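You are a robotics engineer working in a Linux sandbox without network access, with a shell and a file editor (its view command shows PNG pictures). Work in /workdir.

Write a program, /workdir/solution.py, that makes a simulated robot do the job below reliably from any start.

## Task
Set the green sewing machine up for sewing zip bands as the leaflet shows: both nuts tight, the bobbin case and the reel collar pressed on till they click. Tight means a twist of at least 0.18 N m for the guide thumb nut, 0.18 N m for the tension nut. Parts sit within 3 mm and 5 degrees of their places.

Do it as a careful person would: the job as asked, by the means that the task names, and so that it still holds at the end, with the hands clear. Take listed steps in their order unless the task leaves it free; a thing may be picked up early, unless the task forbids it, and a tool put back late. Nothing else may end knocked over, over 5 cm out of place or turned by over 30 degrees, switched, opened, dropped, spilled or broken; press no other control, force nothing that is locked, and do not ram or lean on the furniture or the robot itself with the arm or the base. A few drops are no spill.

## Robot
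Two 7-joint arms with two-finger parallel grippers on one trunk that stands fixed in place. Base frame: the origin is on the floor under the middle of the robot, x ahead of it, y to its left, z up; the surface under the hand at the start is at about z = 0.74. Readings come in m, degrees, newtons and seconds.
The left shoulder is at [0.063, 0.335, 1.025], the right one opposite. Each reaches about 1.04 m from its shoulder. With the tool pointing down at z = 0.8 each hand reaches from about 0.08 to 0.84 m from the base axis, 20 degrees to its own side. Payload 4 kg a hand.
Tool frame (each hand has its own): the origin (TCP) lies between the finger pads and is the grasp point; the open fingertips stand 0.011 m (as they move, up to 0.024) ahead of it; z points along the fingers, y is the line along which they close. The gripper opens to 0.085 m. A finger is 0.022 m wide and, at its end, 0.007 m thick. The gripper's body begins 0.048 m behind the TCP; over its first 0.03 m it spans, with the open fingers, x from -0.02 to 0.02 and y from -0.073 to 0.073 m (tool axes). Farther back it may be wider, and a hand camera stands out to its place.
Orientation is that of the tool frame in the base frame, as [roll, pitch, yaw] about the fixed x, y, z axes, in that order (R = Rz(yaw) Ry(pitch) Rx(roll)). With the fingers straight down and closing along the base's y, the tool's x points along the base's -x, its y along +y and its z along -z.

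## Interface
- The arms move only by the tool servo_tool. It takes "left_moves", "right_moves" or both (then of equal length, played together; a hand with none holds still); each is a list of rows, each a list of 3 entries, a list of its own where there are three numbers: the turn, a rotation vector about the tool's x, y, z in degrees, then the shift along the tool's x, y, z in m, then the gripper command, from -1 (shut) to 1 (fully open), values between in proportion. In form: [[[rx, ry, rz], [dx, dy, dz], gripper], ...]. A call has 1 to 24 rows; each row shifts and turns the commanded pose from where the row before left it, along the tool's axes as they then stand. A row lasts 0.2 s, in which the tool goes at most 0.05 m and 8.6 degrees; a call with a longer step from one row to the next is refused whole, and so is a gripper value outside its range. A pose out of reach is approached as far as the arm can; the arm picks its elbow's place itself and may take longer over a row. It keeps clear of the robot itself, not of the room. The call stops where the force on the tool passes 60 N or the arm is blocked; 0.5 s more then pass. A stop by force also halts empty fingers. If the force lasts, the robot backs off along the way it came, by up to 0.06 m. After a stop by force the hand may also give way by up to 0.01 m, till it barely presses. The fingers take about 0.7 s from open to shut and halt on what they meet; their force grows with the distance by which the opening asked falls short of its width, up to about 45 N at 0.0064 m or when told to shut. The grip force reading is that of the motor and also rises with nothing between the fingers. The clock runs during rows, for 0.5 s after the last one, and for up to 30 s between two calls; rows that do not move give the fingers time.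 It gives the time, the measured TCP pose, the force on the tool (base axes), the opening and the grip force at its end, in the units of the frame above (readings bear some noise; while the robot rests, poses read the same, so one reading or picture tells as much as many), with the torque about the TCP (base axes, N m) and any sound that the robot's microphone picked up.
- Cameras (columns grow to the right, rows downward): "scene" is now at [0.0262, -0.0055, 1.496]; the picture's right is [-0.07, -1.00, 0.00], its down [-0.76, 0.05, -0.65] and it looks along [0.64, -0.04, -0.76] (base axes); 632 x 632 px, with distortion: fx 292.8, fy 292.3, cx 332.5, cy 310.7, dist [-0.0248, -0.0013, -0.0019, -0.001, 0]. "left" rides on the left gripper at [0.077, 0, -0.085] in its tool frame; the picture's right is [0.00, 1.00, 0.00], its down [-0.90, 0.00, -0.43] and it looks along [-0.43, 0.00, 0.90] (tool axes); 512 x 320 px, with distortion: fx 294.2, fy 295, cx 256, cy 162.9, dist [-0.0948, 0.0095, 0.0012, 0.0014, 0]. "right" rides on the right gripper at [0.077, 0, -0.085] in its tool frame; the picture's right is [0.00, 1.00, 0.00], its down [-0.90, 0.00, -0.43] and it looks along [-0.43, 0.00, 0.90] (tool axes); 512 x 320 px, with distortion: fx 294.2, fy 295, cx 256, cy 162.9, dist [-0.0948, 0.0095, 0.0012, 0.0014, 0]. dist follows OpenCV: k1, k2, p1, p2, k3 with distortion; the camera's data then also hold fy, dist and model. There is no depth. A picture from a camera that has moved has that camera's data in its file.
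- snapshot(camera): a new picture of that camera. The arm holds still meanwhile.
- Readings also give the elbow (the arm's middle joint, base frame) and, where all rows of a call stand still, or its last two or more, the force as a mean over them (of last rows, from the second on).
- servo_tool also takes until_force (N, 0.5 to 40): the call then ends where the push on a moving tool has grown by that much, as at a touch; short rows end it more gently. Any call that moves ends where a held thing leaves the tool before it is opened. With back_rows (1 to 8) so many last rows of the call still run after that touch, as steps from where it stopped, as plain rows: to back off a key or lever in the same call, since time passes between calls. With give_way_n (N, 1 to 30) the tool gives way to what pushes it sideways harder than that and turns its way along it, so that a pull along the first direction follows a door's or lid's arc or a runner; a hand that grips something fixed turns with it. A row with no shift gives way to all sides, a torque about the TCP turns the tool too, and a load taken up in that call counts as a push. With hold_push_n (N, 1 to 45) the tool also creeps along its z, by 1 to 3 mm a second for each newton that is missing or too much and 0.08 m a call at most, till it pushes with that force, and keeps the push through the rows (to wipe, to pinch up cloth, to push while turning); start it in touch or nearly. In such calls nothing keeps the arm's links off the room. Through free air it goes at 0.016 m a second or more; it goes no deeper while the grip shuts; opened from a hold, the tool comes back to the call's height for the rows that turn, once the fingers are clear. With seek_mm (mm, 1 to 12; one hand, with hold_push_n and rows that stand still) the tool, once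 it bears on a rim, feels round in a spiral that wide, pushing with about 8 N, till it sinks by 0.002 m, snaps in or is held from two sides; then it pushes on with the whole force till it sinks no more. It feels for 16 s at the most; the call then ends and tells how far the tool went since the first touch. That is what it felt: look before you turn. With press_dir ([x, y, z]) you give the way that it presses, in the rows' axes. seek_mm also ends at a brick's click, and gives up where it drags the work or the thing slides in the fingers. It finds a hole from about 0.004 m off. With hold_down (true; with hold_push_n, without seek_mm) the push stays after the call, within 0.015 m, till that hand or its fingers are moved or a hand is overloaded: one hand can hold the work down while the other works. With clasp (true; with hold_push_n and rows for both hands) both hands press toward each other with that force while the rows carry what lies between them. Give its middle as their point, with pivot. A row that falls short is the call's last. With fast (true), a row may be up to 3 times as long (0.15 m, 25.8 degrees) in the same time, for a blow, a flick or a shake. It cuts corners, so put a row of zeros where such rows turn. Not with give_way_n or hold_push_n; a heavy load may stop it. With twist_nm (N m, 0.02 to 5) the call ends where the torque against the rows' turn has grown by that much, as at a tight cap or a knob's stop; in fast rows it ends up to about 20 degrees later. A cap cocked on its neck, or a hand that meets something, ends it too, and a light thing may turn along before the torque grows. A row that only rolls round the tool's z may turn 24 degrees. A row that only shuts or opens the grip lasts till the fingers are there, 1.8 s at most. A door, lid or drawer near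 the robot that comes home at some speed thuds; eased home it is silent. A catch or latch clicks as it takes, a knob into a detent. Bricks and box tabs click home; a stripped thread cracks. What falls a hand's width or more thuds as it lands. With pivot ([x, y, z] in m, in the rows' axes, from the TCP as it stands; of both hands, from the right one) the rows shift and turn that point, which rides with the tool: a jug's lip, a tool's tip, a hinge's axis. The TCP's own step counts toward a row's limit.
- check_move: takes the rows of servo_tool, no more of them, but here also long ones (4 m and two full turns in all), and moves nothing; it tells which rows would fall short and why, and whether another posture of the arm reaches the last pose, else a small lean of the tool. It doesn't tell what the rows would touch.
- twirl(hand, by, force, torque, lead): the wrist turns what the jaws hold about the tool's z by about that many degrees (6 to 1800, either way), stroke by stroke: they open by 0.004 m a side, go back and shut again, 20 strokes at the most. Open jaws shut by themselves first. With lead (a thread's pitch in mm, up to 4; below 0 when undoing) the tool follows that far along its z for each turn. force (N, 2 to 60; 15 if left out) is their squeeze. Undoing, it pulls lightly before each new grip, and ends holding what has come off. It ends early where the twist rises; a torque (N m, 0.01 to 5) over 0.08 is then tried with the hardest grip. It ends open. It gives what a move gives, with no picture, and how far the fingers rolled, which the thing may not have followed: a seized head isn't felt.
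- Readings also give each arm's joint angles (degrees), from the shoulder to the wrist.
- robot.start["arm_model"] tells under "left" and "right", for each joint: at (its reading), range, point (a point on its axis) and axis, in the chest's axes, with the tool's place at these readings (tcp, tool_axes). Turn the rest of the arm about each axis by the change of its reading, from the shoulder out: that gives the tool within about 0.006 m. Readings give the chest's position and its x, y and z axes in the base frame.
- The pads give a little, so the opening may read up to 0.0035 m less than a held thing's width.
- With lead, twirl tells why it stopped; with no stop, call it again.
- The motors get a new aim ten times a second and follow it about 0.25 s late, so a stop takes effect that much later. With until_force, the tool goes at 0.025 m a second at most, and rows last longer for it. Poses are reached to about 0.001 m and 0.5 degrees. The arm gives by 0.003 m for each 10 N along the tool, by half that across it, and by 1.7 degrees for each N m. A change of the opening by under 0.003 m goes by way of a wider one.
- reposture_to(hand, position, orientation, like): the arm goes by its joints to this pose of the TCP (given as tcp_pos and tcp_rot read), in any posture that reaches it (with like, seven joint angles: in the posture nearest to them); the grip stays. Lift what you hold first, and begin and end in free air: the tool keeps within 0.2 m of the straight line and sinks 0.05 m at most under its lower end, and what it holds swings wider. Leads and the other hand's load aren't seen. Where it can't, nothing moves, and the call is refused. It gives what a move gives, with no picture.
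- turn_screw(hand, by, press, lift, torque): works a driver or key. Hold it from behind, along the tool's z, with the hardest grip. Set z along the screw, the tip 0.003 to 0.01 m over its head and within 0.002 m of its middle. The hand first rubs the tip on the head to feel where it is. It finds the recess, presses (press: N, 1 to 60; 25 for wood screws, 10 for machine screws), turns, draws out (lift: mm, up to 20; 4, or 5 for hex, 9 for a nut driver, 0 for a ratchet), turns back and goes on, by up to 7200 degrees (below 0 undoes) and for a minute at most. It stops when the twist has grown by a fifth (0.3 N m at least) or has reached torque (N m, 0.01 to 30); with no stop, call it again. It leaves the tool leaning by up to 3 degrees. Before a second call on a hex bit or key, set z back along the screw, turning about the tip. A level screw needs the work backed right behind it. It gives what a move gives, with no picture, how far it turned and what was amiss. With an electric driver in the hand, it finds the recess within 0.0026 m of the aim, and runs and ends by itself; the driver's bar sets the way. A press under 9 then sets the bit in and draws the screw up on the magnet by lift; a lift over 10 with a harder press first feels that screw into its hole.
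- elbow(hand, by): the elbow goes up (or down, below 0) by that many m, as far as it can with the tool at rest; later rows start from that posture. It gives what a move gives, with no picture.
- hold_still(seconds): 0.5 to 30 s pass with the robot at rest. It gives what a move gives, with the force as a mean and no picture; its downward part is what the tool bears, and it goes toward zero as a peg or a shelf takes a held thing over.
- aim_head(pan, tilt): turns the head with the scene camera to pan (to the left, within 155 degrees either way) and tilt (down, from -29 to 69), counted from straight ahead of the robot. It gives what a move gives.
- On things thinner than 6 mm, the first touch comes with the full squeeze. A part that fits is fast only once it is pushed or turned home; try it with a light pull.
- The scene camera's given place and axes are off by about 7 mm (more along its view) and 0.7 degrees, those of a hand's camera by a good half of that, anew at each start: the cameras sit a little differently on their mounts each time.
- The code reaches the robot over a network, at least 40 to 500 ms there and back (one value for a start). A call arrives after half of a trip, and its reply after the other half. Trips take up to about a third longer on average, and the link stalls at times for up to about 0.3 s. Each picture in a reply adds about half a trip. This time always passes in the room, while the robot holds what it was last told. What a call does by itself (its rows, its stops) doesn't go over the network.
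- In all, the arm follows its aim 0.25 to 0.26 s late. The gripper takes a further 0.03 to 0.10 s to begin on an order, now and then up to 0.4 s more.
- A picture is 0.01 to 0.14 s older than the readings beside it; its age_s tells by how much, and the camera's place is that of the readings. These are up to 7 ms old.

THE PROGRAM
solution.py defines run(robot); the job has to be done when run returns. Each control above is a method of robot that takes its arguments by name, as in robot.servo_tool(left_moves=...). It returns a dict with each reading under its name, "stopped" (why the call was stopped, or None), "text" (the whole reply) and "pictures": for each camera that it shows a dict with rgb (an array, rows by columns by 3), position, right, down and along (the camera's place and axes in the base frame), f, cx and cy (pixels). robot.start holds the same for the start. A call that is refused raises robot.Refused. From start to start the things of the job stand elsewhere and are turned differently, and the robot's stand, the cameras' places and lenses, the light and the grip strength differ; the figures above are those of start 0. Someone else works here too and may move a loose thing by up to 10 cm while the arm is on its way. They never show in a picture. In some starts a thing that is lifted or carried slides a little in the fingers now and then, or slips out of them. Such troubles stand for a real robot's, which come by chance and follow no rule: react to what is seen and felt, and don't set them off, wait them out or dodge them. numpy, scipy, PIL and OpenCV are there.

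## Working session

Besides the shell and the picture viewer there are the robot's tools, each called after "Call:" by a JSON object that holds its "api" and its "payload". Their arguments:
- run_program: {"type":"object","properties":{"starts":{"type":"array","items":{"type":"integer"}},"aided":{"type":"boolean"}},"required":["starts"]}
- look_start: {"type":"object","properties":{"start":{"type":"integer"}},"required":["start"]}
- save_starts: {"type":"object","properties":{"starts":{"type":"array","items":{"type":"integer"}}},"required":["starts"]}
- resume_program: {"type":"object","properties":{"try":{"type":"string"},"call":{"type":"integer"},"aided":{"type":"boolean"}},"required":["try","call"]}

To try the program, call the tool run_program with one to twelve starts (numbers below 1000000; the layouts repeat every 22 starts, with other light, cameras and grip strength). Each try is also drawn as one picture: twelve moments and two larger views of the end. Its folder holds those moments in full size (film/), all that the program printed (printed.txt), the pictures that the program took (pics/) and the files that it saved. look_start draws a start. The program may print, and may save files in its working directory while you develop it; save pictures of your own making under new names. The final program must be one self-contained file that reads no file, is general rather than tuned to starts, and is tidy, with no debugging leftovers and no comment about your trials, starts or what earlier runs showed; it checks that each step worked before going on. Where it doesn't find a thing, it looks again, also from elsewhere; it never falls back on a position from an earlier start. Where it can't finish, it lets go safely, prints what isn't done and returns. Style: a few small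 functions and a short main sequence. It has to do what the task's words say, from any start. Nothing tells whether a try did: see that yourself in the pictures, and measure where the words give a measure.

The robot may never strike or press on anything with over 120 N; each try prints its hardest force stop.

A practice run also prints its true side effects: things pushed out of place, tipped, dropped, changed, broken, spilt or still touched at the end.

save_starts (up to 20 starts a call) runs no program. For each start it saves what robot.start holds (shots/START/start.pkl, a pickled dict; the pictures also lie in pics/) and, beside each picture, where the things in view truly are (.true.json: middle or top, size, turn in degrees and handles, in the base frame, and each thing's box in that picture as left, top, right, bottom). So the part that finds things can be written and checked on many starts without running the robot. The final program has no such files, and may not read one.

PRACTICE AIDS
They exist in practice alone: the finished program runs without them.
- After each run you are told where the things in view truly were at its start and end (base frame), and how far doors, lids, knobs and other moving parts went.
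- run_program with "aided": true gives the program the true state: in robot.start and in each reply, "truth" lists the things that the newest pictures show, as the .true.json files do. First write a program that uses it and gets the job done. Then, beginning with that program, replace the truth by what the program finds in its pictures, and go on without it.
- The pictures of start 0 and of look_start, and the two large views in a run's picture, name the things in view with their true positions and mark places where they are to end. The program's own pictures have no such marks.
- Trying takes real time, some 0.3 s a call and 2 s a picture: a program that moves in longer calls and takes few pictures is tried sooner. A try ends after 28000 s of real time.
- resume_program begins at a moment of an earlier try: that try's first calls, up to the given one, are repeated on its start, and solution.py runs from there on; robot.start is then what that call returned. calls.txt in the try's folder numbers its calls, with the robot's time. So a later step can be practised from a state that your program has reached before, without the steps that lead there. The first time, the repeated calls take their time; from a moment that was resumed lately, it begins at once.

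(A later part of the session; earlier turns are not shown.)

```bash
cd /workdir && cat src/g_handling.py
```

```text
# ---------------------------------------------------------------- planning how to move a part

STEEP = (-45, 45, -55, 55)
LIFT = 45.0


@dataclass
class Stand:
    """A pose of a part at which a hand can grip it or let it go."""
    pose: np.ndarray
    opening: float
    rise: float             # how far the hand goes straight down to it and up from it
    cost: float
    stroke: float = 0.0     # how far the hand can turn a nut from there


@dataclass
class Move:
    arm: Arm
    part: Part
    width: float
    grasp: np.ndarray       # the tool's pose in the part's frame
    source: Stand
    target: Stand


def best_stand(arm, part, poses, grasp, width, solids, rise, spares, turning=False):
    """The pose of the part at which the hand has the most room to come straight down on it, or None."""
    tools = poses @ grasp
    cost = np.degrees(np.arcsin(np.minimum(abs(tools[:, 2, 1]), 1))) / 3
    for tool in part.failed:
        cost += 15 * ((abs(tools[:, :3, 1] @ tool[:3, 1]) > 0.8) & (length(tools[:, :3, 3] - tool[:3, 3]) < 25))
    able = (abs(tools[:, 2, 1]) < 0.3) & (tools[:, 2, 2] < -0.5) & (arm.joints(tools)[3] > 3)
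    able[able] = arm.room(tools[able], width, solids)[0] > 3.3
    heights = np.r_[0, np.linspace(8, rise, int(rise / 12) + 2)]
    swept = (pose() + heights[:, None, None] * (pose(UP) - pose()))[:, None] @ tools[able]
    stands = []
    for spare in spares if able.any() else ():
        gaps, ease = (a.reshape(len(heights), -1) for a in arm.room(swept.reshape(-1, 4, 4), width + spare, solids))
        costs = np.full(len(poses), np.inf)
        costs[able] = np.where((gaps.min(0) > 3.3) & (ease.min(0) > 3), 0, np.inf)
        costs[able] += 12 * ramp(gaps[1:].min(0), 14, 3) ** 2 + 8 * ramp(ease.min(0), 22, 0) ** 2
        costs += cost + (spares[0] - spare) / 2
        strokes = np.zeros(len(poses))
        if turning:
            roomy = able.copy()
            roomy[able] = (gaps[:2].min(0) > 4.8) & (ease[0] > 6)
            strokes = 10.0 * np.cumprod([np.roll(roomy, step) for step in range(len(poses))], axis=0)[1:].sum(0)
            costs += np.where(strokes >= 30, 900 / (strokes + 1), np.inf)
        best = costs.argmin()
        stands.append(Stand(poses[best], width + spare, rise, costs[best], strokes[best]))
    return min((stand for stand in stands if stand.cost < np.inf), key=lambda stand: stand.cost, default=None)


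def possible_moves(bench, part, grasps, targets, rise, turning=False):
    """The moves of the part to one of the target poses with one of the grasps, the easiest first.
    Without targets, it is gripped and let go where it is."""
    sources, solids, moves = part.twins(part.pose), bench.solids(part), []
    lift = max(LIFT, part.seat.approach * on_seat(bench, part, part.pose))
    for arm, (width, grasp) in itertools.product(bench.arms, grasps):
        if targets is None:
            source = target = best_stand(arm, part, sources[:36], grasp, width, solids, rise, (10, 5), turning)
        else:
            source = best_stand(arm, part, sources, grasp, width, solids, lift, (16, 9))
            target = source and best_stand(arm, part, targets, grasp, width, solids, rise, (10, 5), turning)
        if target:
            lean = np.degrees(np.arccos(min(abs(grasp[2, 2]), 1)))
            cost = source.cost + target.cost + lean / 6 + 2 * (arm is not bench.busy) + 3 * (width < part.radius)
            moves.append((cost, Move(arm, part, width, grasp, source, target)))
    return [move for _, move in sorted(moves, key=lambda pair: pair[0])]


def first_with_a_way(bench, moves):
    for move in moves[:4]:
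        start, goal = (raised(stand.pose, stand.rise) @ move.grasp for stand in (move.source, move.target))
        if bench.way(move.arm, start, goal, move.width, move) is not None:
            return move
    return None


def plan_fitting(bench, part):
    """A move that takes the part straight to its seat, if it stands level and there is one."""
    if tilt(part.pose) > 3:
        return None
    grasps = [(hold.width, hold.grasp(lean)) for hold in part.holds if hold.true for lean in hold.leans]
    targets = None if on_seat(bench, part, part.pose) else part.twins(raised(bench.seat_of(part), part.seat.play))[:36]
    return first_with_a_way(bench, possible_moves(bench, part, grasps, targets, part.seat.approach, part.seat.thread > 0))


def free_spots(bench, part):
    """Places on the bare table in front of the machine, the freest first."""
    spots = corners(range(340, 461, 20), range(-160, 161, 20), [TABLE])
    room = np.min([solid.distance(spots + UP * 6) for solid in bench.solids(part)], axis=0)
    room = np.minimum(room, part.size / 2 + 60) - 0.08 * length(spots - [410, 0, TABLE])
    return spots[np.argsort(-room)]


def plan_aside(bench, part):
    """A move that sets the part down in a free place: upright, or on its side if it is upside down."""
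    slant = float(tilt(part.pose))
    grasps = [(hold.width, hold.grasp(lean)) for hold in part.holds for lean in STEEP + hold.leans * (slant < 55)]
    rests = [pose()]
    if slant > 125:
        grasps = [(hold.width, part.flip @ replace(hold, low=2).grasp(lean)) for hold in part.holds for lean in STEEP]
        rests = [pose(UP * part.radius, [0, side, 0]) for side in (90, -90)]
    for spot in free_spots(bench, part)[:30:10]:
        targets = np.array([pose(spot, [0, 0, yaw]) @ rest for yaw in range(0, 360, 15) for rest in rests])
        move = first_with_a_way(bench, possible_moves(bench, part, grasps, targets, LIFT))
        if move:
            return move
    return None


def plan_unhooking(bench, part):
    """If the part is wedged under the shoulder of the cone's post, a move that pushes it out sideways."""
    shoulder = apply(inverse(part.pose) @ bench.machine, [*CONE_POST, 11.5])
    if part.round or min(solid.distance(shoulder) for solid in part.solids) > 8.5:
        return None
    shifts = sorted(shoulder[1] + (part.radius + 14) * np.array([1, -1]), key=abs)
    slid = part.pose @ np.array([pose([0, shift, 0]) for shift in shifts])
    free = nearest(carried(raised(slid, 3), part.spheres), bench.body).min(1) > 0
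    grasps = [(hold.width, hold.grasp(lean)) for hold in part.holds if hold.yaw % 180 == 0 for lean in range(-30, 31, 3)]
    return next(iter(possible_moves(bench, part, grasps, slid[free][:1], LIFT)), None)


# ---------------------------------------------------------------- handling a part

TWISTS = (0.26, 0.2)        # N m: what a nut is tightened to, and the least that will do where the fingers slip
SHOVE = 28.0                # N: the steady push on a part that is wedged


def in_hand(move):
    """The part's pose as the hand holds it."""
    return move.arm.tool @ inverse(move.grasp)


def check_grip(move):
    if not -4.5 < move.arm.opening - move.width < 2.5:
        log('opening', move.arm.opening, 'force', move.arm.force)
        raise Lost("the fingers have no proper hold of it")


def rise_clear(move):
    """Goes straight up till the hand is clear of the stand that it is at, if any; tells whether it got there."""
    for stand in (move.source, move.target):
        offset = in_hand(move)[:3, 3] - stand.pose[:3, 3]
        if length(offset[:2]) < 12 and offset[2] < stand.rise - 4:
            return not move.arm.lower(offset[2] - stand.rise, 15)
    return True


def come_down(arm, height):
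    """Lowers the open fingers to a height; gives up at the second touch on the way."""
    touches = 0
    for _ in range(4):
        excess = arm.tool[2, 3] - height
        if excess > 0.7:
            t = arm.lower(excess, 3)
            touches += t
            if t: log('in the way at', arm.tool[2, 3] - height, arm.force, arm.torque * 10)
        elif excess < -0.7:
            arm.play([raised(arm.aim, -excess)] * 2)
        if touches > 1:
            return False
    return True


def grip(bench, move):
    """Comes over the part, makes sure that it is still there, comes down and shuts the fingers on it."""
    arm, part, frame, height = move.arm, move.part, move.source.pose, move.source.rise
    part.failed.append(frame @ move.grasp)
    arm.set_opening(move.source.opening)
    bench.travel(arm, raised(frame, height) @ move.grasp)
    seen, support, _ = fit_part(part, frame, [arm.shoot()], bench.body, [2, 2, 1e-3, 1e-3, 1e-3, 2], (4, 3, 2))
    log('hover', part.name, 'support %.2f' % support, seen[:3, 3] - frame[:3, 3])
    if support < 0.3 - 0.04 * len(part.failed) or length(seen[:3, 3] - frame[:3, 3]) > 3:
        raise Trouble("it is no longer where it was seen")
    goal = pose((seen[:3, 3] - frame[:3, 3]) / 2) @ frame @ move.grasp
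    arm.glide(raised(goal, height))
    if not come_down(arm, goal[2, 3]):
        arm.glide(raised(goal, height), 0.3)
        raise Trouble("something is in the way of the fingers")
    bench.held = move
    arm.set_opening(move.width - 8)
    off = inverse(goal) @ arm.tool
    log('gripped', 'off', arm.tool[:3, 3] - goal[:3, 3], 'opening %.1f' % (arm.opening - move.width), arm.force)
    move.grasp = move.grasp @ pose(off[:3, 3] * [1, 0, 1], turn_vector(off[:3, :3]) * [0, 1, 0])
    check_grip(move)
    part.failed.pop()


def lift(bench, move):
    if not rise_clear(move):
        let_go(bench, move)
        raise Trouble("it is caught on something")
    check_grip(move)


def carry(bench, move):
    """Lifts the part and brings it over its target."""
    lift(bench, move)
    over = raised(move.target.pose, move.target.rise) @ move.grasp
    bench.travel(move.arm, over)
    move.arm.glide(over)
    check_grip(move)


def let_go(bench, move):
    """Opens the fingers and draws them straight up."""
    move.part.pose, bench.held = in_hand(move), None
    move.arm.set_opening(move.target.opening)
    rise_clear(move)


def set_down(bench, move):
    carry(bench, move)
    if not move.arm.lower(move.target.rise + 12, 2.5):
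        raise Trouble("it does not come down on the table")
    let_go(bench, move)
    move.part.shifts += 1


def unhook(bench, move):
    """Pushes a wedged part steadily sideways and sets it down elsewhere. If that takes long, it is let go,
    since it turns in the fingers meanwhile."""
    arm, start, lead = move.arm, move.arm.aim, 0.0
    way = move.target.pose[:3, 3] - move.source.pose[:3, 3]
    along = way / length(way)
    for _ in range(30):
        gone = (arm.tool - start)[:3, 3] @ along
        log('slid %.1f lead %.1f' % (gone, lead), arm.force, arm.opening)
        if gone > length(way) - 2:
            arm.play([pose(way) @ start] * 4)
            return empty_hand(bench)
        lead = np.clip(lead + (SHOVE + arm.force @ along) / 4, 0, 30)
        arm.play([pose(along * (gone + lead)) @ start] * 24)
    arm.play([pose(along * gone) @ start] * 4)
    let_go(bench, move)


def shortfall(move):
    """How far the held part still is above its seat or, a nut, above the thread."""
    return in_hand(move)[2, 3] - TABLE - move.part.seat.height - move.part.seat.thread


def dab_round(move):
    """Feels round for the post with light dabs, till the part sinks onto it."""
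    arm, start = move.arm, move.arm.aim
    for offset in np.vstack([ring(1.2, 2.5, count=5), ring(2.4, 2.5, count=9)]):
        arm.play([raised(arm.aim, 2.5)] + [pose(offset) @ start] * 2)
        t = arm.lower(8, 3)
        log('dab', offset, t, 'short %.1f' % shortfall(move))
        if not t:
            return
    raise Trouble("it does not find its post")


def sink(move):
    """Lowers the part gently, and then firmly past a taper; tells whether it has come down to its seat."""
    seat = move.part.seat
    for force in (3, 3, 8):
        if shortfall(move) < seat.slack:
            break
        if not move.arm.lower(shortfall(move) + 7, force):
            raise Trouble("it meets nothing on its seat")
        log('lowered', force, 'short %.1f' % shortfall(move), move.arm.force, move.arm.heard)
        if shortfall(move) > seat.tender:
            dab_round(move)
    return shortfall(move) < seat.slack


def push_home(move):
    """Brings the part down onto its seat, feeling round where it meets a rim, and presses on it till what has to
    click has snapped in."""
    arm, seat = move.arm, move.part.seat
    arm.heard = ""
    for _ in range(4):
        if sink(move):
            loose = seat.clicks or "pop" in arm.heard
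            if loose:
                arm.press()
                log('pressed', 'short %.1f' % shortfall(move), arm.force, arm.heard)
            if not loose or arm.heard.rfind("snap") > arm.heard.rfind("pop"):
                return check_grip(move)
        arm.seek()
        log('sought', 'short %.1f' % shortfall(move), in_hand(move)[:2, 3] - move.target.pose[:2, 3], arm.reply['stopped'], arm.heard)
    raise Trouble("it does not go onto its seat")


def tighten(move):
    """Screws the nut down stroke by stroke till it bears the twist."""
    arm, seat, axis, stroke = move.arm, move.part.seat, move.target.pose[:3, 3], move.target.stroke
    above = axis[2] - TABLE - seat.height
    turns = np.clip(above, 0, seat.thread) if move.source is move.target else seat.thread
    start, turned, twists = raised(move.target.pose, turns - above) @ move.grasp, 0.0, []

    def tight():
        return sum(twists[-4:]) / 4 >= max(TWISTS[0] - 0.001 * len(twists), TWISTS[1])

    def swung(angle, total):
        return pose(axis - UP * min(total / 360, turns), [0, 0, -angle]) @ pose(-axis) @ start

    def swing(first, last, **options):
        angles = np.linspace(first, last, int(abs(last - first) / 8) + 2)[1:]
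        return arm.play([swung(angle, turned + angle * (last > first)) for angle in angles], **options)

    def go_back(angle):
        arm.set_opening(move.target.opening)
        swing(angle, 0)
        arm.trim()
        swing(0, 0)

    def nip_up(angle):
        """Turns on in small steps with the hardest grip; gives the angle reached."""
        arm.set_opening(move.width - 12)
        last = min(stroke, angle + 50)
        while angle < last and not tight():
            swing(angle, angle + 2.5)
            angle += 2.5
            twists.append((arm.torque + np.cross(arm.tool[:3, 3] - axis, arm.force) / 1000)[2])
        log('twists', np.round(np.multiply(twists[-20:], 100)).astype(int), len(twists), 'at %.0f' % (turned + angle), arm.heard)
        return angle

    go_back(0)
    while not tight():
        if turned > 360 * (seat.thread + 3):
            raise Trouble("it does not get tight")
        arm.set_opening(move.width - (4 if turned + stroke < 360 * (turns - 0.4) else 12))
        check_grip(move)
        angle = stroke
        if sum(twists[-4:]) / 4 > 0.1:
            angle = nip_up(0)
        elif swing(0, stroke, twist_nm=0.1):
            angle = nip_up((heading(start @ inverse(arm.tool)) + 20) % 360 - 20)
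        turned += angle
        go_back(angle)
    if turned < 360 * (turns - 2.5):
        raise Trouble("it binds before it is screwed down")


def check_seated(bench, move):
    """Looks whether the part has stayed on its seat; in doubt, from two more sides."""
    part, seat = move.part, bench.seat_of(move.part)
    shot = move.arm.shoot()
    seen, support, _ = fit_part(part, seat, [shot], bench.body, [1, 1, 2, 2, 2, 2])
    log('seated', part.name, 'support %.2f' % support, seen[:3, 3] - seat[:3, 3], 'tilt %.1f' % tilt(seen), move.arm.heard, 'true', true_offset(shot, part, seat, pose()))
    if support < 0.3 or length(seen[:3, 3] - seat[:3, 3]) > 2.8 or tilt(seen) > 5:
        if not inspect(bench, part, seat) or length(part.pose[:3, 3] - seat[:3, 3]) > 3 or tilt(part.pose) > 5:
            raise Trouble("it has not stayed on its seat")
    part.pose, part.done = seat, True


def fit(bench, move):
    """Carries the part to its seat, makes it fast there and lets it go."""
    if move.source is not move.target:
        carry(bench, move)
    push_home(move)
    try:
        if move.part.seat.thread:
            tighten(move)
    finally:
        let_go(bench, move)
    check_seated(bench, move)
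```

```bash
cd /workdir && cat src/h_main.py dev/hooks.py dev/only.py dev/drops.py /tmp/o.py
```

```text
# ---------------------------------------------------------------- the job

def empty_hand(bench):
    """After a step that failed: sets down what the hand still holds, or notes where to look for what it has lost."""
    move = bench.held
    if not move:
        return
    part = move.part
    try:
        check_grip(move)
        lift(bench, move)
        lie = pose(rotation=move.target.pose[:3, :3])
        for spot in free_spots(bench, part)[:30:10]:
            rests = np.array([pose(spot - UP * part.lowest(lie), [0, 0, yaw]) @ lie for yaw in range(0, 360, 15)])
            target = best_stand(move.arm, part, rests, move.grasp, move.width, bench.solids(part), LIFT, (10, 5))
            if target:
                return set_down(bench, replace(move, target=target))
        set_down(bench, replace(move, target=move.source))
    except Lost:
        below, seat = in_hand(move)[:3, 3], bench.seat_of(part)
        let_go(bench, move)
        part.pose, part.leads = None, [pose([*below[:2], ground(below[None], bench.machine)[0]])]
        if length(below[:2] - seat[:2, 3]) < 8:
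            part.leads.insert(0, raised(seat, part.seat.thread))


def neighbours(bench, part, frame, reach):
    """The loose parts that lie within reach of where this one would be at that pose, the nearest first."""
    loose = [other for other in bench.parts if other is not part and not other.done and other.pose is not None]
    gaps = {other: min(solid.distance(apply(other.pose, other.rims[:, :3])).min() for solid in part.at(frame))
            for other in loose}
    return sorted((other for other in loose if gaps[other] < reach), key=gaps.get)


def next_move(bench, part):
    """Fitting the part if that can be done; else setting it, or a part that is in the way, down elsewhere."""
    seat = bench.seat_of(part)
    crowd = neighbours(bench, part, seat, 22)
    if not crowd:
        locate(bench, part)
        move = plan_unhooking(bench, part)
        if move:
            return unhook, move
        move = plan_fitting(bench, part)
        if move:
            return fit, move
        crowd = [part] + neighbours(bench, part, part.pose, 90) + neighbours(bench, part, seat, 90)
        crowd.sort(key=lambda other: 0 if other is part and tilt(part.pose) > 3 else other.shifts)
    for other in crowd:
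        if other is not part:
            locate(bench, other)
        move = plan_aside(bench, other)
        if move:
            return set_down, move
    raise Trouble("neither hand can get a grip on it")


def install(bench, part):
    """Brings one part onto its seat, starting over wherever a step fails."""
    reason = "it cannot be held as needed"
    for _ in range(16):
        try:
            empty_hand(bench)
            step, move = next_move(bench, part)
            log_move(step, move)
            grip(bench, move)
            step(bench, move)
        except Missing:
            raise
        except Trouble as trouble:
            log('TROUBLE', part.name, trouble)
            reason = trouble
        if part.done:
            return
    raise Trouble(f"the {part.name} could not be fitted: {reason}")


def stand_clear(bench, failures):
    """Leaves the hands empty and away from the work, as far as that can be done."""
    for step in (empty_hand, Bench.park):
        try:
            step(bench)
        except failures as trouble:
            print(f"The hands may not be clear: {trouble}.")


def run(robot):
    bench, failures = Bench(robot), (Trouble, robot.Refused)
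    try:
        for arm in bench.arms:
            arm.unfold()
        shots = bench.survey()
        bench.find_machine(shots)
        take_stock(bench, shots)
        log_stock(bench, shots)
        for part in bench.parts:
            install(bench, part)
    except failures as trouble:
        print(f"Stopped: {trouble}. Not done:", ", ".join(part.name for part in bench.parts if not part.done))
    stand_clear(bench, failures)
import pickle, time, traceback
DEBUG={}
np.set_printoptions(suppress=True,precision=1,linewidth=200)
class Log:
    f=None; n=0; truth={}; clock=0
def log(*a):
    if Log.f is None: Log.f=open('log.txt','w')
    print('[%4.0f]'%Log.clock,*a,file=Log.f,flush=True)
_take=Arm.take
def take(self,reply):
    Log.clock=reply.get('clock',Log.clock); self.reply=reply; _take(self,reply)
    Log.q=getattr(Log,'q',None) or open('joints.txt','w')
    print('%.0f'%Log.clock,self.side[0],np.round(reply[self.side+'_joint angles']).astype(int),'elbow off %.0f'%length(self.elbow-self.joints(self.tool[None])[0][0]),self.setting(self.tool).round().astype(int),file=Log.q,flush=True)
    for k in reply:
        if 'out of reach' in k: log('REACH',reply[k],reply['left_joint angles'],reply['right_joint angles'],reply['left_tcp_pos'],reply['right_tcp_pos'])
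    return reply
Arm.take=take
def shoot(self):
    self.take(self.robot.hold_still(seconds=0.5))
    r=self.robot.snapshot(camera=self.side); p=r['pictures'][self.side]
    s=Shot(p,self.camera,self.tool,self.opening); s.truth=r.get('truth'); s.n=Log.n; Log.n+=1
    pickle.dump(dict({k:v for k,v in p.items() if k!='rgb'},png=cv2.imencode('.png',p['rgb'])[1],side=self.side,tool=self.tool,open=self.opening,truth=s.truth,mount=self.camera.mount,wood=self.camera.wood,clock=Log.clock),open('s%03d.pkl'%s.n,'wb'))
    return s
Arm.shoot=shoot
def things(shot):
    T=getattr(shot,'truth',None) or []
    return T.get('things',[]) if isinstance(T,dict) else T
def true_offset(shot,part,frame,axes):
    T=[t for t in things(shot) if t['name']==part.name]
    if not T: return None
    t=min(T,key=lambda t:length(np.multiply(t['centre'],1e3)-part.middle(frame)))
    return (np.multiply(t['centre'],1e3)-part.middle(frame))@axes[:3,:3],t['tilt'],None if part.round else round((t['yaw']-heading(frame)+180)%360-180,1)
def log_move(step,m):
    f=lambda s:(m.arm.setting(s.pose@m.grasp).round().astype(int).tolist(),round(s.opening-m.width),round(s.cost,1),s.stroke)
    log('MOVE',step.__name__,m.part.name,m.arm.side,'w',m.width,'lean %.0f'%np.degrees(np.arcsin(m.grasp[2,0])),'tilt %.0f'%tilt(m.part.pose),*f(m.source),'->',*f(m.target))
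def log_stock(b,shots):
    class S: truth=[t for s in shots for t in things(s)]
    log('machine',b.machine[:3,3],'misfit %.2f'%DEBUG['misfit'])
    for p in b.parts:
        e=p.pose is not None and true_offset(S,p,p.pose,pose())
        if p.pose is None or (e and length(e[0])>5): log('STOCK',p.name,None if p.pose is None else (p.pose[:3,3],tilt(p.pose),e))
_inspect=inspect
def inspect(bench,part,guess):
    r=_inspect(bench,part,guess)
    log('inspect',part.name,guess[:3,3].round(),'->',r and (part.pose[:3,3],round(tilt(part.pose)),'sure %.2f'%rate(part,part.pose,r,bench.body,True).sure,'shots',r[0].n,'true',true_offset(r[0],part,part.pose,pose())))
    return r
_run=run
def run(robot):
    try: _run(robot)
    except Exception: log(traceback.format_exc()); raise
    log('END')
def look_in_hand(move):
    """Sees how the part sits between the fingers now, in case it has slid."""
    arm, part = move.arm, move.part
    shot = arm.shoot()
    frame, support, _ = fit_part(part, in_hand(move), [shot], [], [2, 0.3, 1, 0.3, 3, 0.3], (6, 4, 3, 2, 2), arm.tool[:3, :3])
    slid = (frame[:3, 3] - in_hand(move)[:3, 3]) @ arm.tool[:3, :3]
    log('in hand', part.name, 'shot', shot.n, 'support %.2f' % support, slid, 'tilt %.1f' % tilt(frame), 'true', true_offset(shot, part, in_hand(move), arm.tool))


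_push_home=push_home
def push_home(move):
    if move.source is not move.target: look_in_hand(move)
    _push_home(move)
_install0=install
def install(bench,part):
    if part.name in ONLY: _install0(bench,part)
# practice only: lets go of each part once at a random moment of its carry
class Drop: left=None; done=set(); bench=None; rng=None
_carry=carry
def carry(bench,move):
    if move.part not in Drop.done: Drop.left=int(Drop.rng.integers(4,48)); Drop.move=move
    try:
        _carry(bench,move)
        if Drop.left is not None: Drop.left=0; move.arm.play([move.arm.aim]*2)
    finally: Drop.left=None
class Wrap:
    def __init__(s,r): s.r=r
    def __getattr__(s,k): return getattr(s.r,k)
    def servo_tool(s,**kw):
        key=next(k for k in kw if k.endswith('_moves')); rows=kw[key]
        if Drop.left is None or Drop.left>=len(rows):
            if Drop.left is not None: Drop.left-=len(rows)
            return s.r.servo_tool(**kw)
        k,m=Drop.left,Drop.move; Drop.left=None; Drop.done.add(m.part); m.arm.asked=min(m.width+14,85)
        kw[key]=rows[:k]+[[r[0],r[1],m.arm.asked/42.5-1] for r in rows[k:k+3]]
        r=dict(s.r.servo_tool(**kw)); r['stopped']='left the tool'; log('DROP',m.part.name,np.multiply(r[m.arm.side+'_tcp_pos'],1e3).round()); return r
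def tighten(move): pass
_check=check_seated
def check_seated(bench,move):
    if move.part.seat.thread: move.part.pose,move.part.done=raised(bench.seat_of(move.part),6),True
    else: _check(bench,move)
_install=install; skip=set()
def install(bench,part):
    if part.seat.centre in skip: part.done=True; return
    try: _install(bench,part)
    except Trouble as e:
        log('FAILED',part.name,e); skip.add(part.seat.centre); part.done=True
_run2=run
def run(robot):
    Drop.rng=np.random.default_rng(int(abs(robot.start['left_tcp_pos'][0]*1e4+robot.start['right_tcp_pos'][1]*1e5)))
    _run2(Wrap(robot))
ONLY=['zip guide']
_nm=next_move; NM=[0]
def next_move(bench,part):
    NM[0]+=1
    if NM[0]>7: raise Missing('test limit')
    return _nm(bench,part)
```

```bash
cd /workdir && cat src/c_parts.py src/f_stock.py
```

```text
# ---------------------------------------------------------------- the parts
# A part's frame lies in the middle of its underside.

@dataclass
class Hold:
    """A way to grip a part."""
    width: float
    low: float                  # how high over its underside the pads end
    middle: float = 0.0         # the place on its x axis
    yaw: float = 0.0            # the tool's, in its frame
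    true: bool = True           # whether the pads line it up well enough to fit it
    steepest: float = 32.0      # with more lean the pads would get too little of its side

    @property
    def leans(self):
        return tuple(lean for lean in (0, -6, 6, -12, 12, -18, 18, -25, 25, -32, 32) if abs(lean) <= self.steepest)

    def grasp(self, lean):
        """The tool's pose in the part's frame. Steep leans are for parts that lie on their side."""
        inset, low = min(6, 0.35 * abs(lean)), self.low
        if abs(lean) > 40:
            inset, low = min(inset, (self.width / 2 - 1.5) / np.cos(np.radians(lean)) - 11), max(low - 7, 2)
        axes = downward([self.yaw], [lean])[0]
        height = low + (11 - inset) * abs(np.sin(np.radians(lean)))
        return pose([self.middle, 0, height] - axes @ [-np.sign(lean) * inset, 0, fingertip(self.width)], axes)


@dataclass
class Seat:
    """Where a part belongs, in the machine's frame."""
    centre: tuple
    height: float
    rise: float                 # how far above it the part first meets the machine
    clicks: bool = False
    thread: float = 0.0         # how much higher a nut rests before it is screwed down
    play: float = 0.0           # how far it slides on by itself after the pads have come to rest
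    slack: float = 3.5          # any higher than this, and it may have caught on a rim
    tender: float = np.inf      # any higher than this, and a firm push would prise it out of the fingers

    @property
    def approach(self):
        return max(self.rise + 14, 30)


@dataclass(eq=False)
class Part:
    name: str
    seat: Seat
    holds: list
    solids: list
    holes: list                 # rims that show besides the solids' edges: (radius, z, centre)
    looks: list                 # (material, points of it)
    spot: tuple                 # the blob to search for: (material, middle, radius)
    round: bool = True
    reversible: bool = False    # the same upside down
    pose: np.ndarray = None     # where it was last seen
    leads: list = field(default_factory=list)       # other poses worth a look
    failed: list = field(default_factory=list)      # tool poses from which it could not be gripped
    shifts: int = 0             # how often it has been set down elsewhere
    done: bool = False

    def at(self, frame):
        return [solid.moved(frame) for solid in self.solids]

    def middle(self, frames):
        return frames[..., :3, :3] @ np.mean(self.extent, axis=0) + frames[..., :3, 3]

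    def lowest(self, frame):
        return min(apply(frame, self.rims[:, :3])[:, 2].min(), frame[2, 3])

    def rims(self):
        """Points and directions along all its sharp edges."""
        rows = np.vstack([solid.edges() for solid in self.solids])
        across = np.cross(rows[:, 3:], [0.3, 0.5, 0.8])
        across /= length(across)[:, None]
        probes = [rows[:, :3] + a * across + b * np.cross(rows[:, 3:], across) for a, b, _ in ring(0.25, 0, count=16)]
        buried = np.mean(np.min([solid.distance(np.array(probes)) for solid in self.solids], axis=0) < 0, axis=0)
        sharp = (abs(buried - 0.5) > 0.13) & (buried < 0.9)
        return np.vstack([rows[sharp]] + [circle(radius, z, centre) for radius, z, centre in self.holes])

    def edges(self, eye):
        """Those of its edges and outlines that show from eye, all in its own frame."""
        rows = [self.rims]
        for solid in self.solids:
            if solid.radius and solid.half[2] > 3:
                across = min(solid.radius / max(length(eye[:2]), 1e-6), 1.0)
                for angle in np.arctan2(eye[1], eye[0]) + np.arccos(across) * np.array([-1, 1]):
                    out = np.array([np.cos(angle), np.sin(angle), 0])
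                    way = UP - solid.taper * out
                    heights = np.linspace(-0.7, 0.7, int(2 + solid.half[2] / 4))[:, None] * solid.half[2]
                    line = solid.frame[:3, 3] + solid.radius * out + heights * way
                    rows.append(np.c_[line, np.tile(way, (len(line), 1))])
        rows = np.vstack(rows)
        sight = eye - rows[:, :3]
        probes = rows[:, :3] + np.array([0.8, 2, 4, 7, 11, 17, 26, 40])[:, None, None] * sight / length(sight)[:, None]
        free = np.min([solid.distance(probes).min(0) for solid in self.solids], axis=0) > -0.2
        return rows[free, :3], rows[free, 3:]

    def extent(self):
        return np.minimum(self.rims[:, :3].min(0), 0), self.rims[:, :3].max(0)

    @property
    def size(self):
        return np.ptp(self.extent, axis=0).max()

    @property
    def radius(self):
        return self.extent[1][1]

    @property
    def flip(self):
        return pose(UP * self.extent[1][2], [180, 0, 0])

    def twins(self, frame):
        """All the poses that stand for the same state as this one."""
        if not self.round:
            return frame[None]
        level = np.degrees(np.arctan2(frame[2, 1], frame[2, 0]))
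        frames = frame @ stack(0, turn(np.outer(level + np.arange(0, 360, 10), UP)))
        return np.vstack([frames, frames @ self.flip]) if self.reversible else frames

    def spheres(self):
        return np.c_[self.rims[::3, :3], np.zeros(len(self.rims[::3]))]


class Spring(Part):
    """A part that shows as coils of wire."""
    COILS, MIDDLE, WIRE = np.linspace(1.4, 16.6, 5), 5.4, 1.0

    def edges(self, eye):
        rows = np.vstack([circle(self.MIDDLE, z) for z in self.COILS])
        across = np.cross(rows[:, 3:], eye - rows[:, :3])
        points = np.vstack([rows[:, :3] + across * side * self.WIRE / length(across)[:, None] for side in (1, -1)])
        x, y, z = (points + np.arange(1, 20)[:, None, None] * (eye - points) / length(eye - points)[:, None]).T
        gaps = np.hypot(np.hypot(x, y) - self.MIDDLE, abs(z[..., None] - self.COILS).min(-1))
        free = gaps.min(1) > self.WIRE - 0.15
        return points[free], np.tile(rows[:, 3:], (2, 1))[free]


def round_part(name, seat, hold, material, solids, holes, kind=Part, **more):
    radius, height = max(s.radius for s in solids), holes[0][1]
    face = np.vstack([ring(radius * share, height - 2, count=8) for share in (0.55, 0.8)])
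    more = {"looks": [(material, face)], "spot": (material, (0, 0, height - 2), radius), **more}
    return kind(name, seat, [hold], solids, [(r, z, (0, 0)) for r, z in holes], **more)


def make_parts():
    """The parts in the leaflet's order."""
    def disc(height):
        return round_part("tension disc", Seat(TOP_POST, height, 254 - height), Hold(32, 0.7, steepest=18), "metal",
                          [rod(12.4, (0.5, 3.8), taper=-1.7), rod(15.9, (3.8, 4.4))], [(3.4, 6.8)], reversible=True)

    return [
        round_part("bobbin case", Seat(BAY, 18.5, 20, clicks=True), Hold(33.5, 4.5, steepest=18), "black",
                   [rod(17, (1.2, 8.6), bore=13.8), rod(13.8, (1.2, 3.2)), rod(2.6, (3.2, 11.3))],
                   [(13.8, 9.3), (1, 12.9)]),
        round_part("large bobbin", Seat(BAY, 21, 17, play=1.4, slack=4.5), Hold(25.6, 5.2, steepest=18), "metal",
                   [rod(12.9, (0.5, 11))], [(3, 11.2)], reversible=True),
        Part("bay cover plate", Seat(BAY, 33, 8, slack=1.3),
             [Hold(35.4, 4.8, -12, yaw) for yaw in (0, 180)] + [Hold(13.4, 4.8, -12, yaw) for yaw in (90, 270)],
             [box((-32.8, 32.8), (-32.8, 32.8), (1, 2.8)), box((-18.7, -5.3), (-17.6, 17.6), (2.8, 14.3))], [],
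             [("grey", corners((-28, 8, 28), (-28, 0, 28), [3])), ("black", corners((-15, -9), (-13, 0, 13), [14]))],
             ("grey", (0, 0, 3), 36), round=False),
        Part("zip guide", Seat((-34, -60), BED, 21, tender=15),
             [Hold(37.2, 6.5, -33.6, yaw) for yaw in (90, 270)] + [Hold(43.6, 1.5, -10.5, yaw, False) for yaw in (0, 180)],
             [box((-51.6, -48.8), (-21.8, 21.8), (0, 13.7)), box((-17, -14.4), (-21.8, 21.8), (0, 13.7)),
              box((-48.8, -17), (-21.8, 21.8), (0, 2.5)), box((-14.4, 52.2), (-11, 11), (0, 5))],
             [(3.7, 5, (6.1, 0)), (3.7, 5, (38.1, 0))],
             [("brass", corners((-47, -33, -19), (-17, 0, 17), [5])), ("brass", corners((-4, 14, 30, 47), (-7, 7), [4]))],
             ("brass", (-33, 0, 5), 23), round=False),
        round_part("guide thumb nut", Seat(STUD, 40.7, 16, thread=6.3), Hold(25.6, 5.5), "black",
                   [rod(8, (0, 4.8)), rod(12.8, (4.8, 14.6))], [(3.5, 16), (11.7, 16), (3.5, 0)]),
        disc(211), disc(218),
        round_part("tension spring", Seat(TOP_POST, 225, 29), Hold(13.2, 6), "wire",
                   [rod(6.6, (0.3, 17.2))], [(4.4, 17)], Spring, reversible=True, spot=("wire", (0, 0, 11), 7),
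                   looks=[("wire", np.vstack([ring(3, z, count=5) for z in (8, 15)]))]),
        round_part("tension nut", Seat(TOP_POST, 243, 11, thread=6), Hold(27.6, 5.5), "red",
                   [rod(8, (0, 5)), rod(13.8, (5, 14.6))], [(3.3, 16), (12.7, 16), (3.3, 0)]),
        round_part("cone dish", Seat(CONE_POST, 16, 72), Hold(57, 2), "black",
                   [rod(28.7, (0.3, 10.8), bore=26.8), rod(26.8, (0.3, 4))], [(26.8, 11.7), (5.6, 4)]),
        round_part("small thread cone", Seat(CONE_POST, 20, 68), Hold(39.5, 65), "cream",
                   [rod(22.1, (4, 88), taper=0.093), rod(9.2, (88, 102)), rod(24.3, (0, 4))], [(6, 102)],
                   spot=("blue", (0, 0, 98), 10),
                   looks=[("cream", np.vstack([ring(14, z, count=6) for z in (50, 84)])), ("blue", ring(7.5, 101, count=6))]),
        round_part("zip reel", Seat(REEL_POST, 14, 46), Hold(55.7, 12), "cream",
                   [rod(28, (0, 30))], [(5.7, 30)], reversible=True),
        round_part("reel collar", Seat(REEL_POST, 45, 15, clicks=True), Hold(27.4, 5.5), "blue",
                   [rod(13.9, (0.6, 12.7))], [(5.4, 13.3)], reversible=True),
    ]


# ---------------------------------------------------------------- finding parts

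def outline(part, frame, shot, solids):
    """The part's edges that a shot would show at this pose: their points, their pixels and normals in the
    picture, and shares that keep edges that fall together from counting twice."""
    points, ways = part.edges(apply(inverse(frame), shot.eye))
    points, ahead = apply(frame, points), apply(frame, points + ways)
    pixels = shot.project(points)
    along = shot.project(ahead) - pixels
    seen = shot.sees(points, solids) & (length(along) > 0.1)
    seen &= seen.mean() > 0.4
    pixels, along = pixels[seen], along[seen]
    normals, apart = along[:, ::-1] * [-1, 1] / length(along)[:, None], pixels[:, None] - pixels
    overlap = ((apart * normals).sum(-1) / 1.8) ** 2 + (length(apart) / (4 * length(along) + 1)) ** 2
    return points[seen], pixels, normals, 1 / np.exp(-overlap).sum(0)


def sweep(part, frame, shots, solids, shifts):
    """Tries the pose at each of the shifts; gives how much of its outline shows at the best one, and that pose."""
    middles, score = part.middle(frame) + np.vstack([[0, 0, 0], shifts]), np.zeros(len(shifts))
    for shot in shots:
        _, pixels, normals, shares = outline(part, frame, shot, solids)
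        if len(pixels):
            centres, ranges = shot.project(middles), length(middles - shot.eye)
            moved = centres[1:, None] + (pixels - centres[0]) * (ranges[0] / ranges[1:, None, None])
            doubled = np.c_[normals[:, 0] ** 2 - normals[:, 1] ** 2, 2 * normals.prod(1)] * shares[:, None]
            score += read(shot.grain, moved).reshape(len(shifts), -1) @ doubled.ravel() / np.sqrt(shares.sum())
    return score.max(), pose(shifts[score.argmax()]) @ frame


def fit_part(part, frame, shots, solids, slack, reaches=(3, 2, 2), axes=np.eye(3)):
    """Moves the pose onto the part's edges in the shots, within slack along and about the given axes.
    Gives the pose, the share of its edges that were found, and how much edge there was to find."""
    moved = np.zeros(6)
    for reach in reaches:
        handle, rows = pose(part.middle(frame), axes), []
        for shot in shots:
            points, pixels, normals, shares = outline(part, frame, shot, solids)
            if len(points):
                change, steps = slopes(shot.rgb, pixels, normals, reach)
                offsets, strength = edge_offsets(length(change), steps, reach)
                ends = (pixels + normals * offsets[:, None])[:, None] + normals[:, None, ::-1] * [[1, -1], [-1, 1]]
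                askew = length(np.diff(read(shot.rgb, ends), axis=1)[:, 0])
                rows.append(np.c_[pixel_shifts(shot, points, normals, handle), offsets, ramp(strength - askew, 1, 8), shares])
        if not rows:
            return frame, 0.0, 0.0
        jacobian, (offsets, weights, shares) = np.vstack(rows)[:, :6], np.vstack(rows)[:, 6:].T
        step = robust_step(jacobian, offsets, weights * shares, 0.3 * reach, -moved, np.array(slack, float))
        moved += step
        frame = handle @ pose(step[:3], step[3:]) @ inverse(handle) @ frame
    return frame, np.average(weights * np.exp(-((offsets - jacobian @ step) / 0.9) ** 2), weights=shares), shares.sum()


def colour_match(part, frames, shots, solids):
    """For a stack of poses, how well the shots show the part's materials there and none of them around it."""
    low, high = part.extent
    if part.round:
        around = ring(high[0] + 3 + 0.3 * high[2], 0.6 * high[2], count=16)
    else:
        around = part.rims[:, :3] + 5 * np.sign(part.rims[:, :3]) * [1, 1, 0]
        around = around[np.min([solid.distance(around) for solid in part.solids], axis=0) > 4.5][::6]
    probes = [(material, points, 1 / len(part.looks)) for material, points in part.looks] + [(part.spot[0], around, -0.7)]
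    middles = frames[:, :3, :3] @ part.spot[1] + frames[:, :3, 3]
    total, count = np.zeros(len(frames)), np.full(len(frames), 0.3)
    for shot in shots:
        seen = shot.sees(middles, solids)
        if seen.any():
            for material, points, weight in probes:
                world = points @ frames[seen, :3, :3].transpose(0, 2, 1) + frames[seen, None, :3, 3]
                total[seen] += weight * read(shot.colours[material], shot.project(world)).mean(1)
            count += seen
    return total / count


def blobs(shot, material, radius, height):
    """The pixels of the clearest blobs of a material that have about this radius at this height."""
    size = radius * shot.focal[0] / max(length(shot.on_level(shot.centre, height)[0] - shot.eye), 80)
    shrink = min(1.0, 5 / size)
    small = cv2.resize(shot.colours[material], None, fx=shrink, fy=shrink, interpolation=cv2.INTER_AREA)
    blob = cv2.GaussianBlur(small, (0, 0), 0.55 * size * shrink) - cv2.GaussianBlur(small, (0, 0), 1.3 * size * shrink)
    rows, columns = np.nonzero((blob == cv2.dilate(blob, np.ones((5, 5)))) & (blob > 0.08))
    best = np.argsort(-blob[rows, columns])[:5 if radius > 10 else 14]
    return (np.c_[columns, rows][best] + 0.5) / shrink - 0.5


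LIFTS = (0, 8, 16)      # the table, a parts block, a pedestal on it


def ground(points, machine):
    """The height of the table, or of the machine's board, bed, seats or top, under each point."""
    local, height = apply(inverse(machine), points), np.zeros(len(points))
    for solid in BODY + SEATS:
        top = solid.frame[2, 3] + solid.half[2]
        over = solid.distance(np.c_[local[:, :2], np.full(len(local), solid.frame[2, 3])]) < 0
        over &= top < np.maximum(local[:, 2] + 20, BED + 1)
        height[over] = np.maximum(height[over], top)
    return TABLE + height


def lies(part):
    """The ways in which the part may rest on the origin's level, as poses; the upright ones come first."""
    if not part.round:
        turns = [turn([0, 0, yaw]) for yaw in range(0, 360, 12)]
    else:
        turns = [np.eye(3)] + [turn([180, 0, 0])] * (not part.reversible)
        turns += [turn(22 * axis) for axis in ring(1, 0, count=6) if part.extent[1][0] > 10]
        if part.extent[1][2] > 0.8 * part.extent[1][0]:
            turns += [turn([0, 0, yaw]) @ turn([90, 0, 0]) for yaw in np.arange(12) * (15 if part.reversible else 30)]
    return np.array([pose(-UP * part.lowest(pose(rotation=rotation)), rotation) for rotation in turns])


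def guesses(part, shots, machine):
    """Poses of the part that would account for the blobs of its material: on the table, a block or the machine."""
    material, middle, radius = part.spot
    frames = []
    for shot in shots:
        pixels = blobs(shot, material, radius, TABLE + middle[2] + 8)
        aloft = blobs(shot, material, radius, TABLE + middle[2] + 210) if shot.eye[2] > TABLE + 280 else pixels[:0]
        for lie in lies(part):
            offset, points = apply(lie, middle), []
            if len(pixels):
                level = ground(shot.on_level(pixels, TABLE + offset[2] + 15), machine)
                points += [shot.on_level(pixels, np.maximum(level, TABLE + lift) + offset[2]) for lift in LIFTS]
            if len(aloft):
                level = ground(shot.on_level(aloft, TABLE + offset[2] + 210), machine)
                points.append(shot.on_level(aloft, level + offset[2])[level > TABLE + 200])
            frames += [pose(point - offset) @ lie for point in itertools.chain(*points)]
    return np.reshape(frames, (-1, 4, 4))


@dataclass
class Sighting:
    pose: np.ndarray
    sure: float         # from 0 to about 0.9
    evidence: float     # tells apart the ways in which a part may lie at one place


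def rate(part, frame, shots, solids, level):
    """Fits a pose to the shots, keeping it level or not, and judges the fit."""
    reaches = (7, 5, 4, 3, 2, 2) if not part.round else (3, 2, 2) if level else (4, 3, 3, 2, 2, 2)
    frame, support, amount = fit_part(part, frame, shots, solids, [5, 5, 4, *[1e-3 if level else 15] * 2, 15], reaches)
    colour = ramp(colour_match(part, frame[None], shots, solids)[0], -0.2, 0.35)
    support *= colour * ramp(TABLE - part.lowest(frame), 8, 2.5) * min(len(shots) / 2, 1)
    support *= (1 if level else 0.92) * (1 if frame[2, 2] > -0.5 else 0.96)
    return Sighting(frame, support, (support - 0.3) * amount)


def best_lie(part, frames, shots, machine):
    """The best sighting to be had from some guessed poses at one place."""
    middle, blinds = part.middle(frames[0]), [solid.moved(machine) for solid in BODY]
    views = sorted((shot for shot in shots if shot.sees(middle[None], blinds)[0]), key=lambda s: length(s.eye - middle))[:4]
    steps, level, askew, lying = np.arange(-10.5, 11, 1.5), [], [], []
    for frame in frames if views else ():
        floor = ground(part.middle(frame)[None], machine)[0]
        lifts = np.maximum(floor, TABLE + np.array(LIFTS)) - part.lowest(frame)
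        if abs(frame[2, 2]) > 0.999:
            level += [sweep(part, frame, views, blinds, corners(steps, steps, [lift])) for lift in set(lifts)]
        else:
            shifts = corners(steps, steps, lifts[0] + np.arange(-4, 17, 2))
            (askew if abs(frame[2, 2]) > 0.5 else lying).append(sweep(part, frame, views, blinds, shifts))
    level, askew, lying = ([frame for _, frame in sorted(swept, key=lambda found: -found[0])[:4]]
                           for swept in (level, askew, lying))
    rated = [rate(part, frame, views, blinds, True) for frame in level]
    rated += [rate(part, frame, views, blinds, False) for frame in askew[:3] + lying + level[:0 if part.round else 3]]
    best = max(rated, key=lambda sighting: sighting.evidence, default=Sighting(frames[0], 0, 0))
    if abs(best.pose[2, 2]) < 0.5 and best.sure > 0.15:
        rated = [rate(part, best.pose @ pose(UP * slide), views, blinds, False) for slide in (-3.8, 0, 3.8)]
        best = max(rated + [best], key=lambda sighting: sighting.evidence)
    return best


def sightings(part, shots, machine, solids, places, tries):
    """The part's likeliest places that are clear of the solids, the best first.
    At each, so many ways of lying are tried."""
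    frames = guesses(part, shots, machine)
    middles, ways = part.middle(frames), frames[:, :3, 2 if part.round else 0]
    spots = frames[:, :3, :3] @ part.spot[1] + frames[:, :3, 3]
    left = (abs(middles[:, 0] - 610) < 370) & (abs(middles[:, 1]) < 675)
    for solid in solids:
        left &= solid.distance(middles) > 2
    match = colour_match(part, frames, shots, [solid.moved(machine) for solid in BODY])
    match, found = match + 0.1 * (abs(frames[:, 2, 2]) > 0.999), []
    while len(found) < places and left.any():
        here = left & (length((spots - spots[np.argmax(np.where(left, match, -9))])[:, :2]) < part.spot[2] + 10)
        left &= ~here
        chosen = []
        while len(chosen) < tries and here.any():
            best = np.argmax(np.where(here, match, -9))
            alike = here & (length(ways - ways[best]) < 0.01)
            chosen.append(np.median(frames[alike & (length((spots - spots[best])[:, :2]) < 17)], axis=0))
            here &= ~alike
        found.append(best_lie(part, chosen, shots, machine))
    found = [one for one in found if all(solid.distance(part.middle(one.pose)) > 0 for solid in solids)]
    return sorted(found, key=lambda sighting: -sighting.sure)


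# ---------------------------------------------------------------- knowing where the parts are

def allot(bench, parts, shots, places):
    """Searches the survey for these parts and shares the places found among them, since some look alike."""
    found = [(one, row) for row, part in enumerate(parts) for one in sightings(
        part, shots, bench.machine, bench.solids(), places * (2 if part.size < 20 else 1), 3 if part.round else 8)]
    spots, table = [], {}
    for one, row in sorted(found, key=lambda pair: -pair[0].sure):
        part = parts[row]
        middle = part.middle(one.pose)[:2]
        same = [length(middle - spot) < 0.7 * (part.radius + radius) for spot, radius in spots]
        if not any(same):
            spots.append((middle, part.radius))
        table.setdefault((row, (same + [True]).index(True)), one)
    worth = np.zeros((len(parts), len(spots)))
    for index, one in table.items():
        worth[index] = max(one.sure - 0.3, 0)
    for row, part in enumerate(parts):
        part.leads = [one.pose for index, one in table.items() if index[0] == row and one.sure > 0.12][:6]
    for row, column in zip(*linear_sum_assignment(worth, maximize=True)):
        if worth[row, column] > 0.12:
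            parts[row].pose = table[row, column].pose


def take_stock(bench, shots):
    """Looks for every part whose place is not known: in the survey, then closely wherever it might be."""
    for places in (4, 12):
        allot(bench, [part for part in bench.parts if part.pose is None], shots, places)
    for part in sorted(bench.parts, key=lambda part: -part.size):
        if part.pose is None:
            nooks = [bench.machine @ pose([*BAY, 18.5]), bench.seat_of(part)]
            any(inspect(bench, part, lead) for lead in part.leads[:2] + nooks + part.leads[2:])


def close_views(bench, part, point, earlier):
    """Two close pictures of a point, from other sides than the earlier ones; none if no camera gets there."""
    arm, distance = bench.arms[int(point[1] < bench.machine[1, 3])], 240 if part.radius > 20 else 180
    try:
        first = bench.look_at(arm, point, 33 if earlier else 0, distance=distance, avoid=earlier)
        return [first, bench.look_at(bench.busy, point, 33, distance=distance, avoid=earlier + [first])]
    except Trouble as trouble:
        log('NO VIEW', trouble)
        return []


def best_sighting(bench, part, guess, shots):
    """Where close views show the part best, preferably near the guess; and whether that is near and sure enough."""
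    if on_seat(bench, part, guess):
        found = [rate(part, guess, shots, bench.body, True)]
    else:
        found = [best_lie(part, [guess], shots, bench.machine)]
    found += sightings(part, shots, bench.machine, bench.solids(part), 3, 20 if part.round else 14)
    enough = 0.26 if len(shots) > 2 else 0.36
    sure = [one for one in found if one.sure > enough and length(part.middle(one.pose) - part.middle(guess)) < 25]
    return (max(sure, key=lambda one: one.evidence), True) if sure else (max(found, key=lambda one: one.sure), False)


def inspect(bench, part, guess):
    """Takes close views of where the part may be, more of them in doubt, and follows what they show.
    Sets its pose and gives the views, if it is there or nearby."""
    part.pose, shots = None, []
    for _ in range(4):
        point = part.middle(guess)
        taken = any(solid.distance(point) < 0 for solid in bench.solids()[len(bench.fixed):])
        views = [] if taken and not on_seat(bench, part, guess) else close_views(bench, part, point, shots)
        if not views:
            break
        shots += views
        best, sure = best_sighting(bench, part, guess, shots)
        if sure:
            part.pose = settled(bench, part, best.pose)
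            return shots
        if length(part.middle(best.pose) - point) > 25 and best.sure > 0.2:
            guess, shots = best.pose, []
        elif best.sure < 0.2 or len(shots) > 2:
            break
    return None


def on_seat(bench, part, frame):
    offset = frame[:3, 3] - bench.seat_of(part)[:3, 3]
    return length(offset[:2]) < 4 and -4 < offset[2] < part.seat.rise and tilt(frame) < 10


def settled(bench, part, frame):
    """Makes a pose that is nearly level, and nearly at a height where things rest, exactly so."""
    if part.reversible and frame[2, 2] < 0:
        frame = frame @ part.flip
    if tilt(frame) < np.clip(170 / part.size, 3, 7):
        under = apply(frame, part.rims[:, :3] * [0.9, 0.9, 0])
        floors = [TABLE + part.seat.height] if on_seat(bench, part, frame) else np.unique(ground(under, bench.machine))
        level = min(np.maximum.outer(floors, TABLE + np.array(LIFTS)).ravel(), key=lambda z: abs(z - frame[2, 3]))
        if abs(level - frame[2, 3]) < 2.8:
            return pose([*frame[:2, 3], level], [0, 0, heading(frame)])
    return frame


def locate(bench, part):
    """Gives close views of the part; where it is not where it was, the whole table is searched again."""
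    for _ in range(3):
        for guess in [part.pose] if part.pose is not None else part.leads[:2]:
            shots = inspect(bench, part, guess)
            if shots:
                return shots
        take_stock(bench, bench.survey())
    raise Missing(f"the {part.name} is nowhere to be seen")
```

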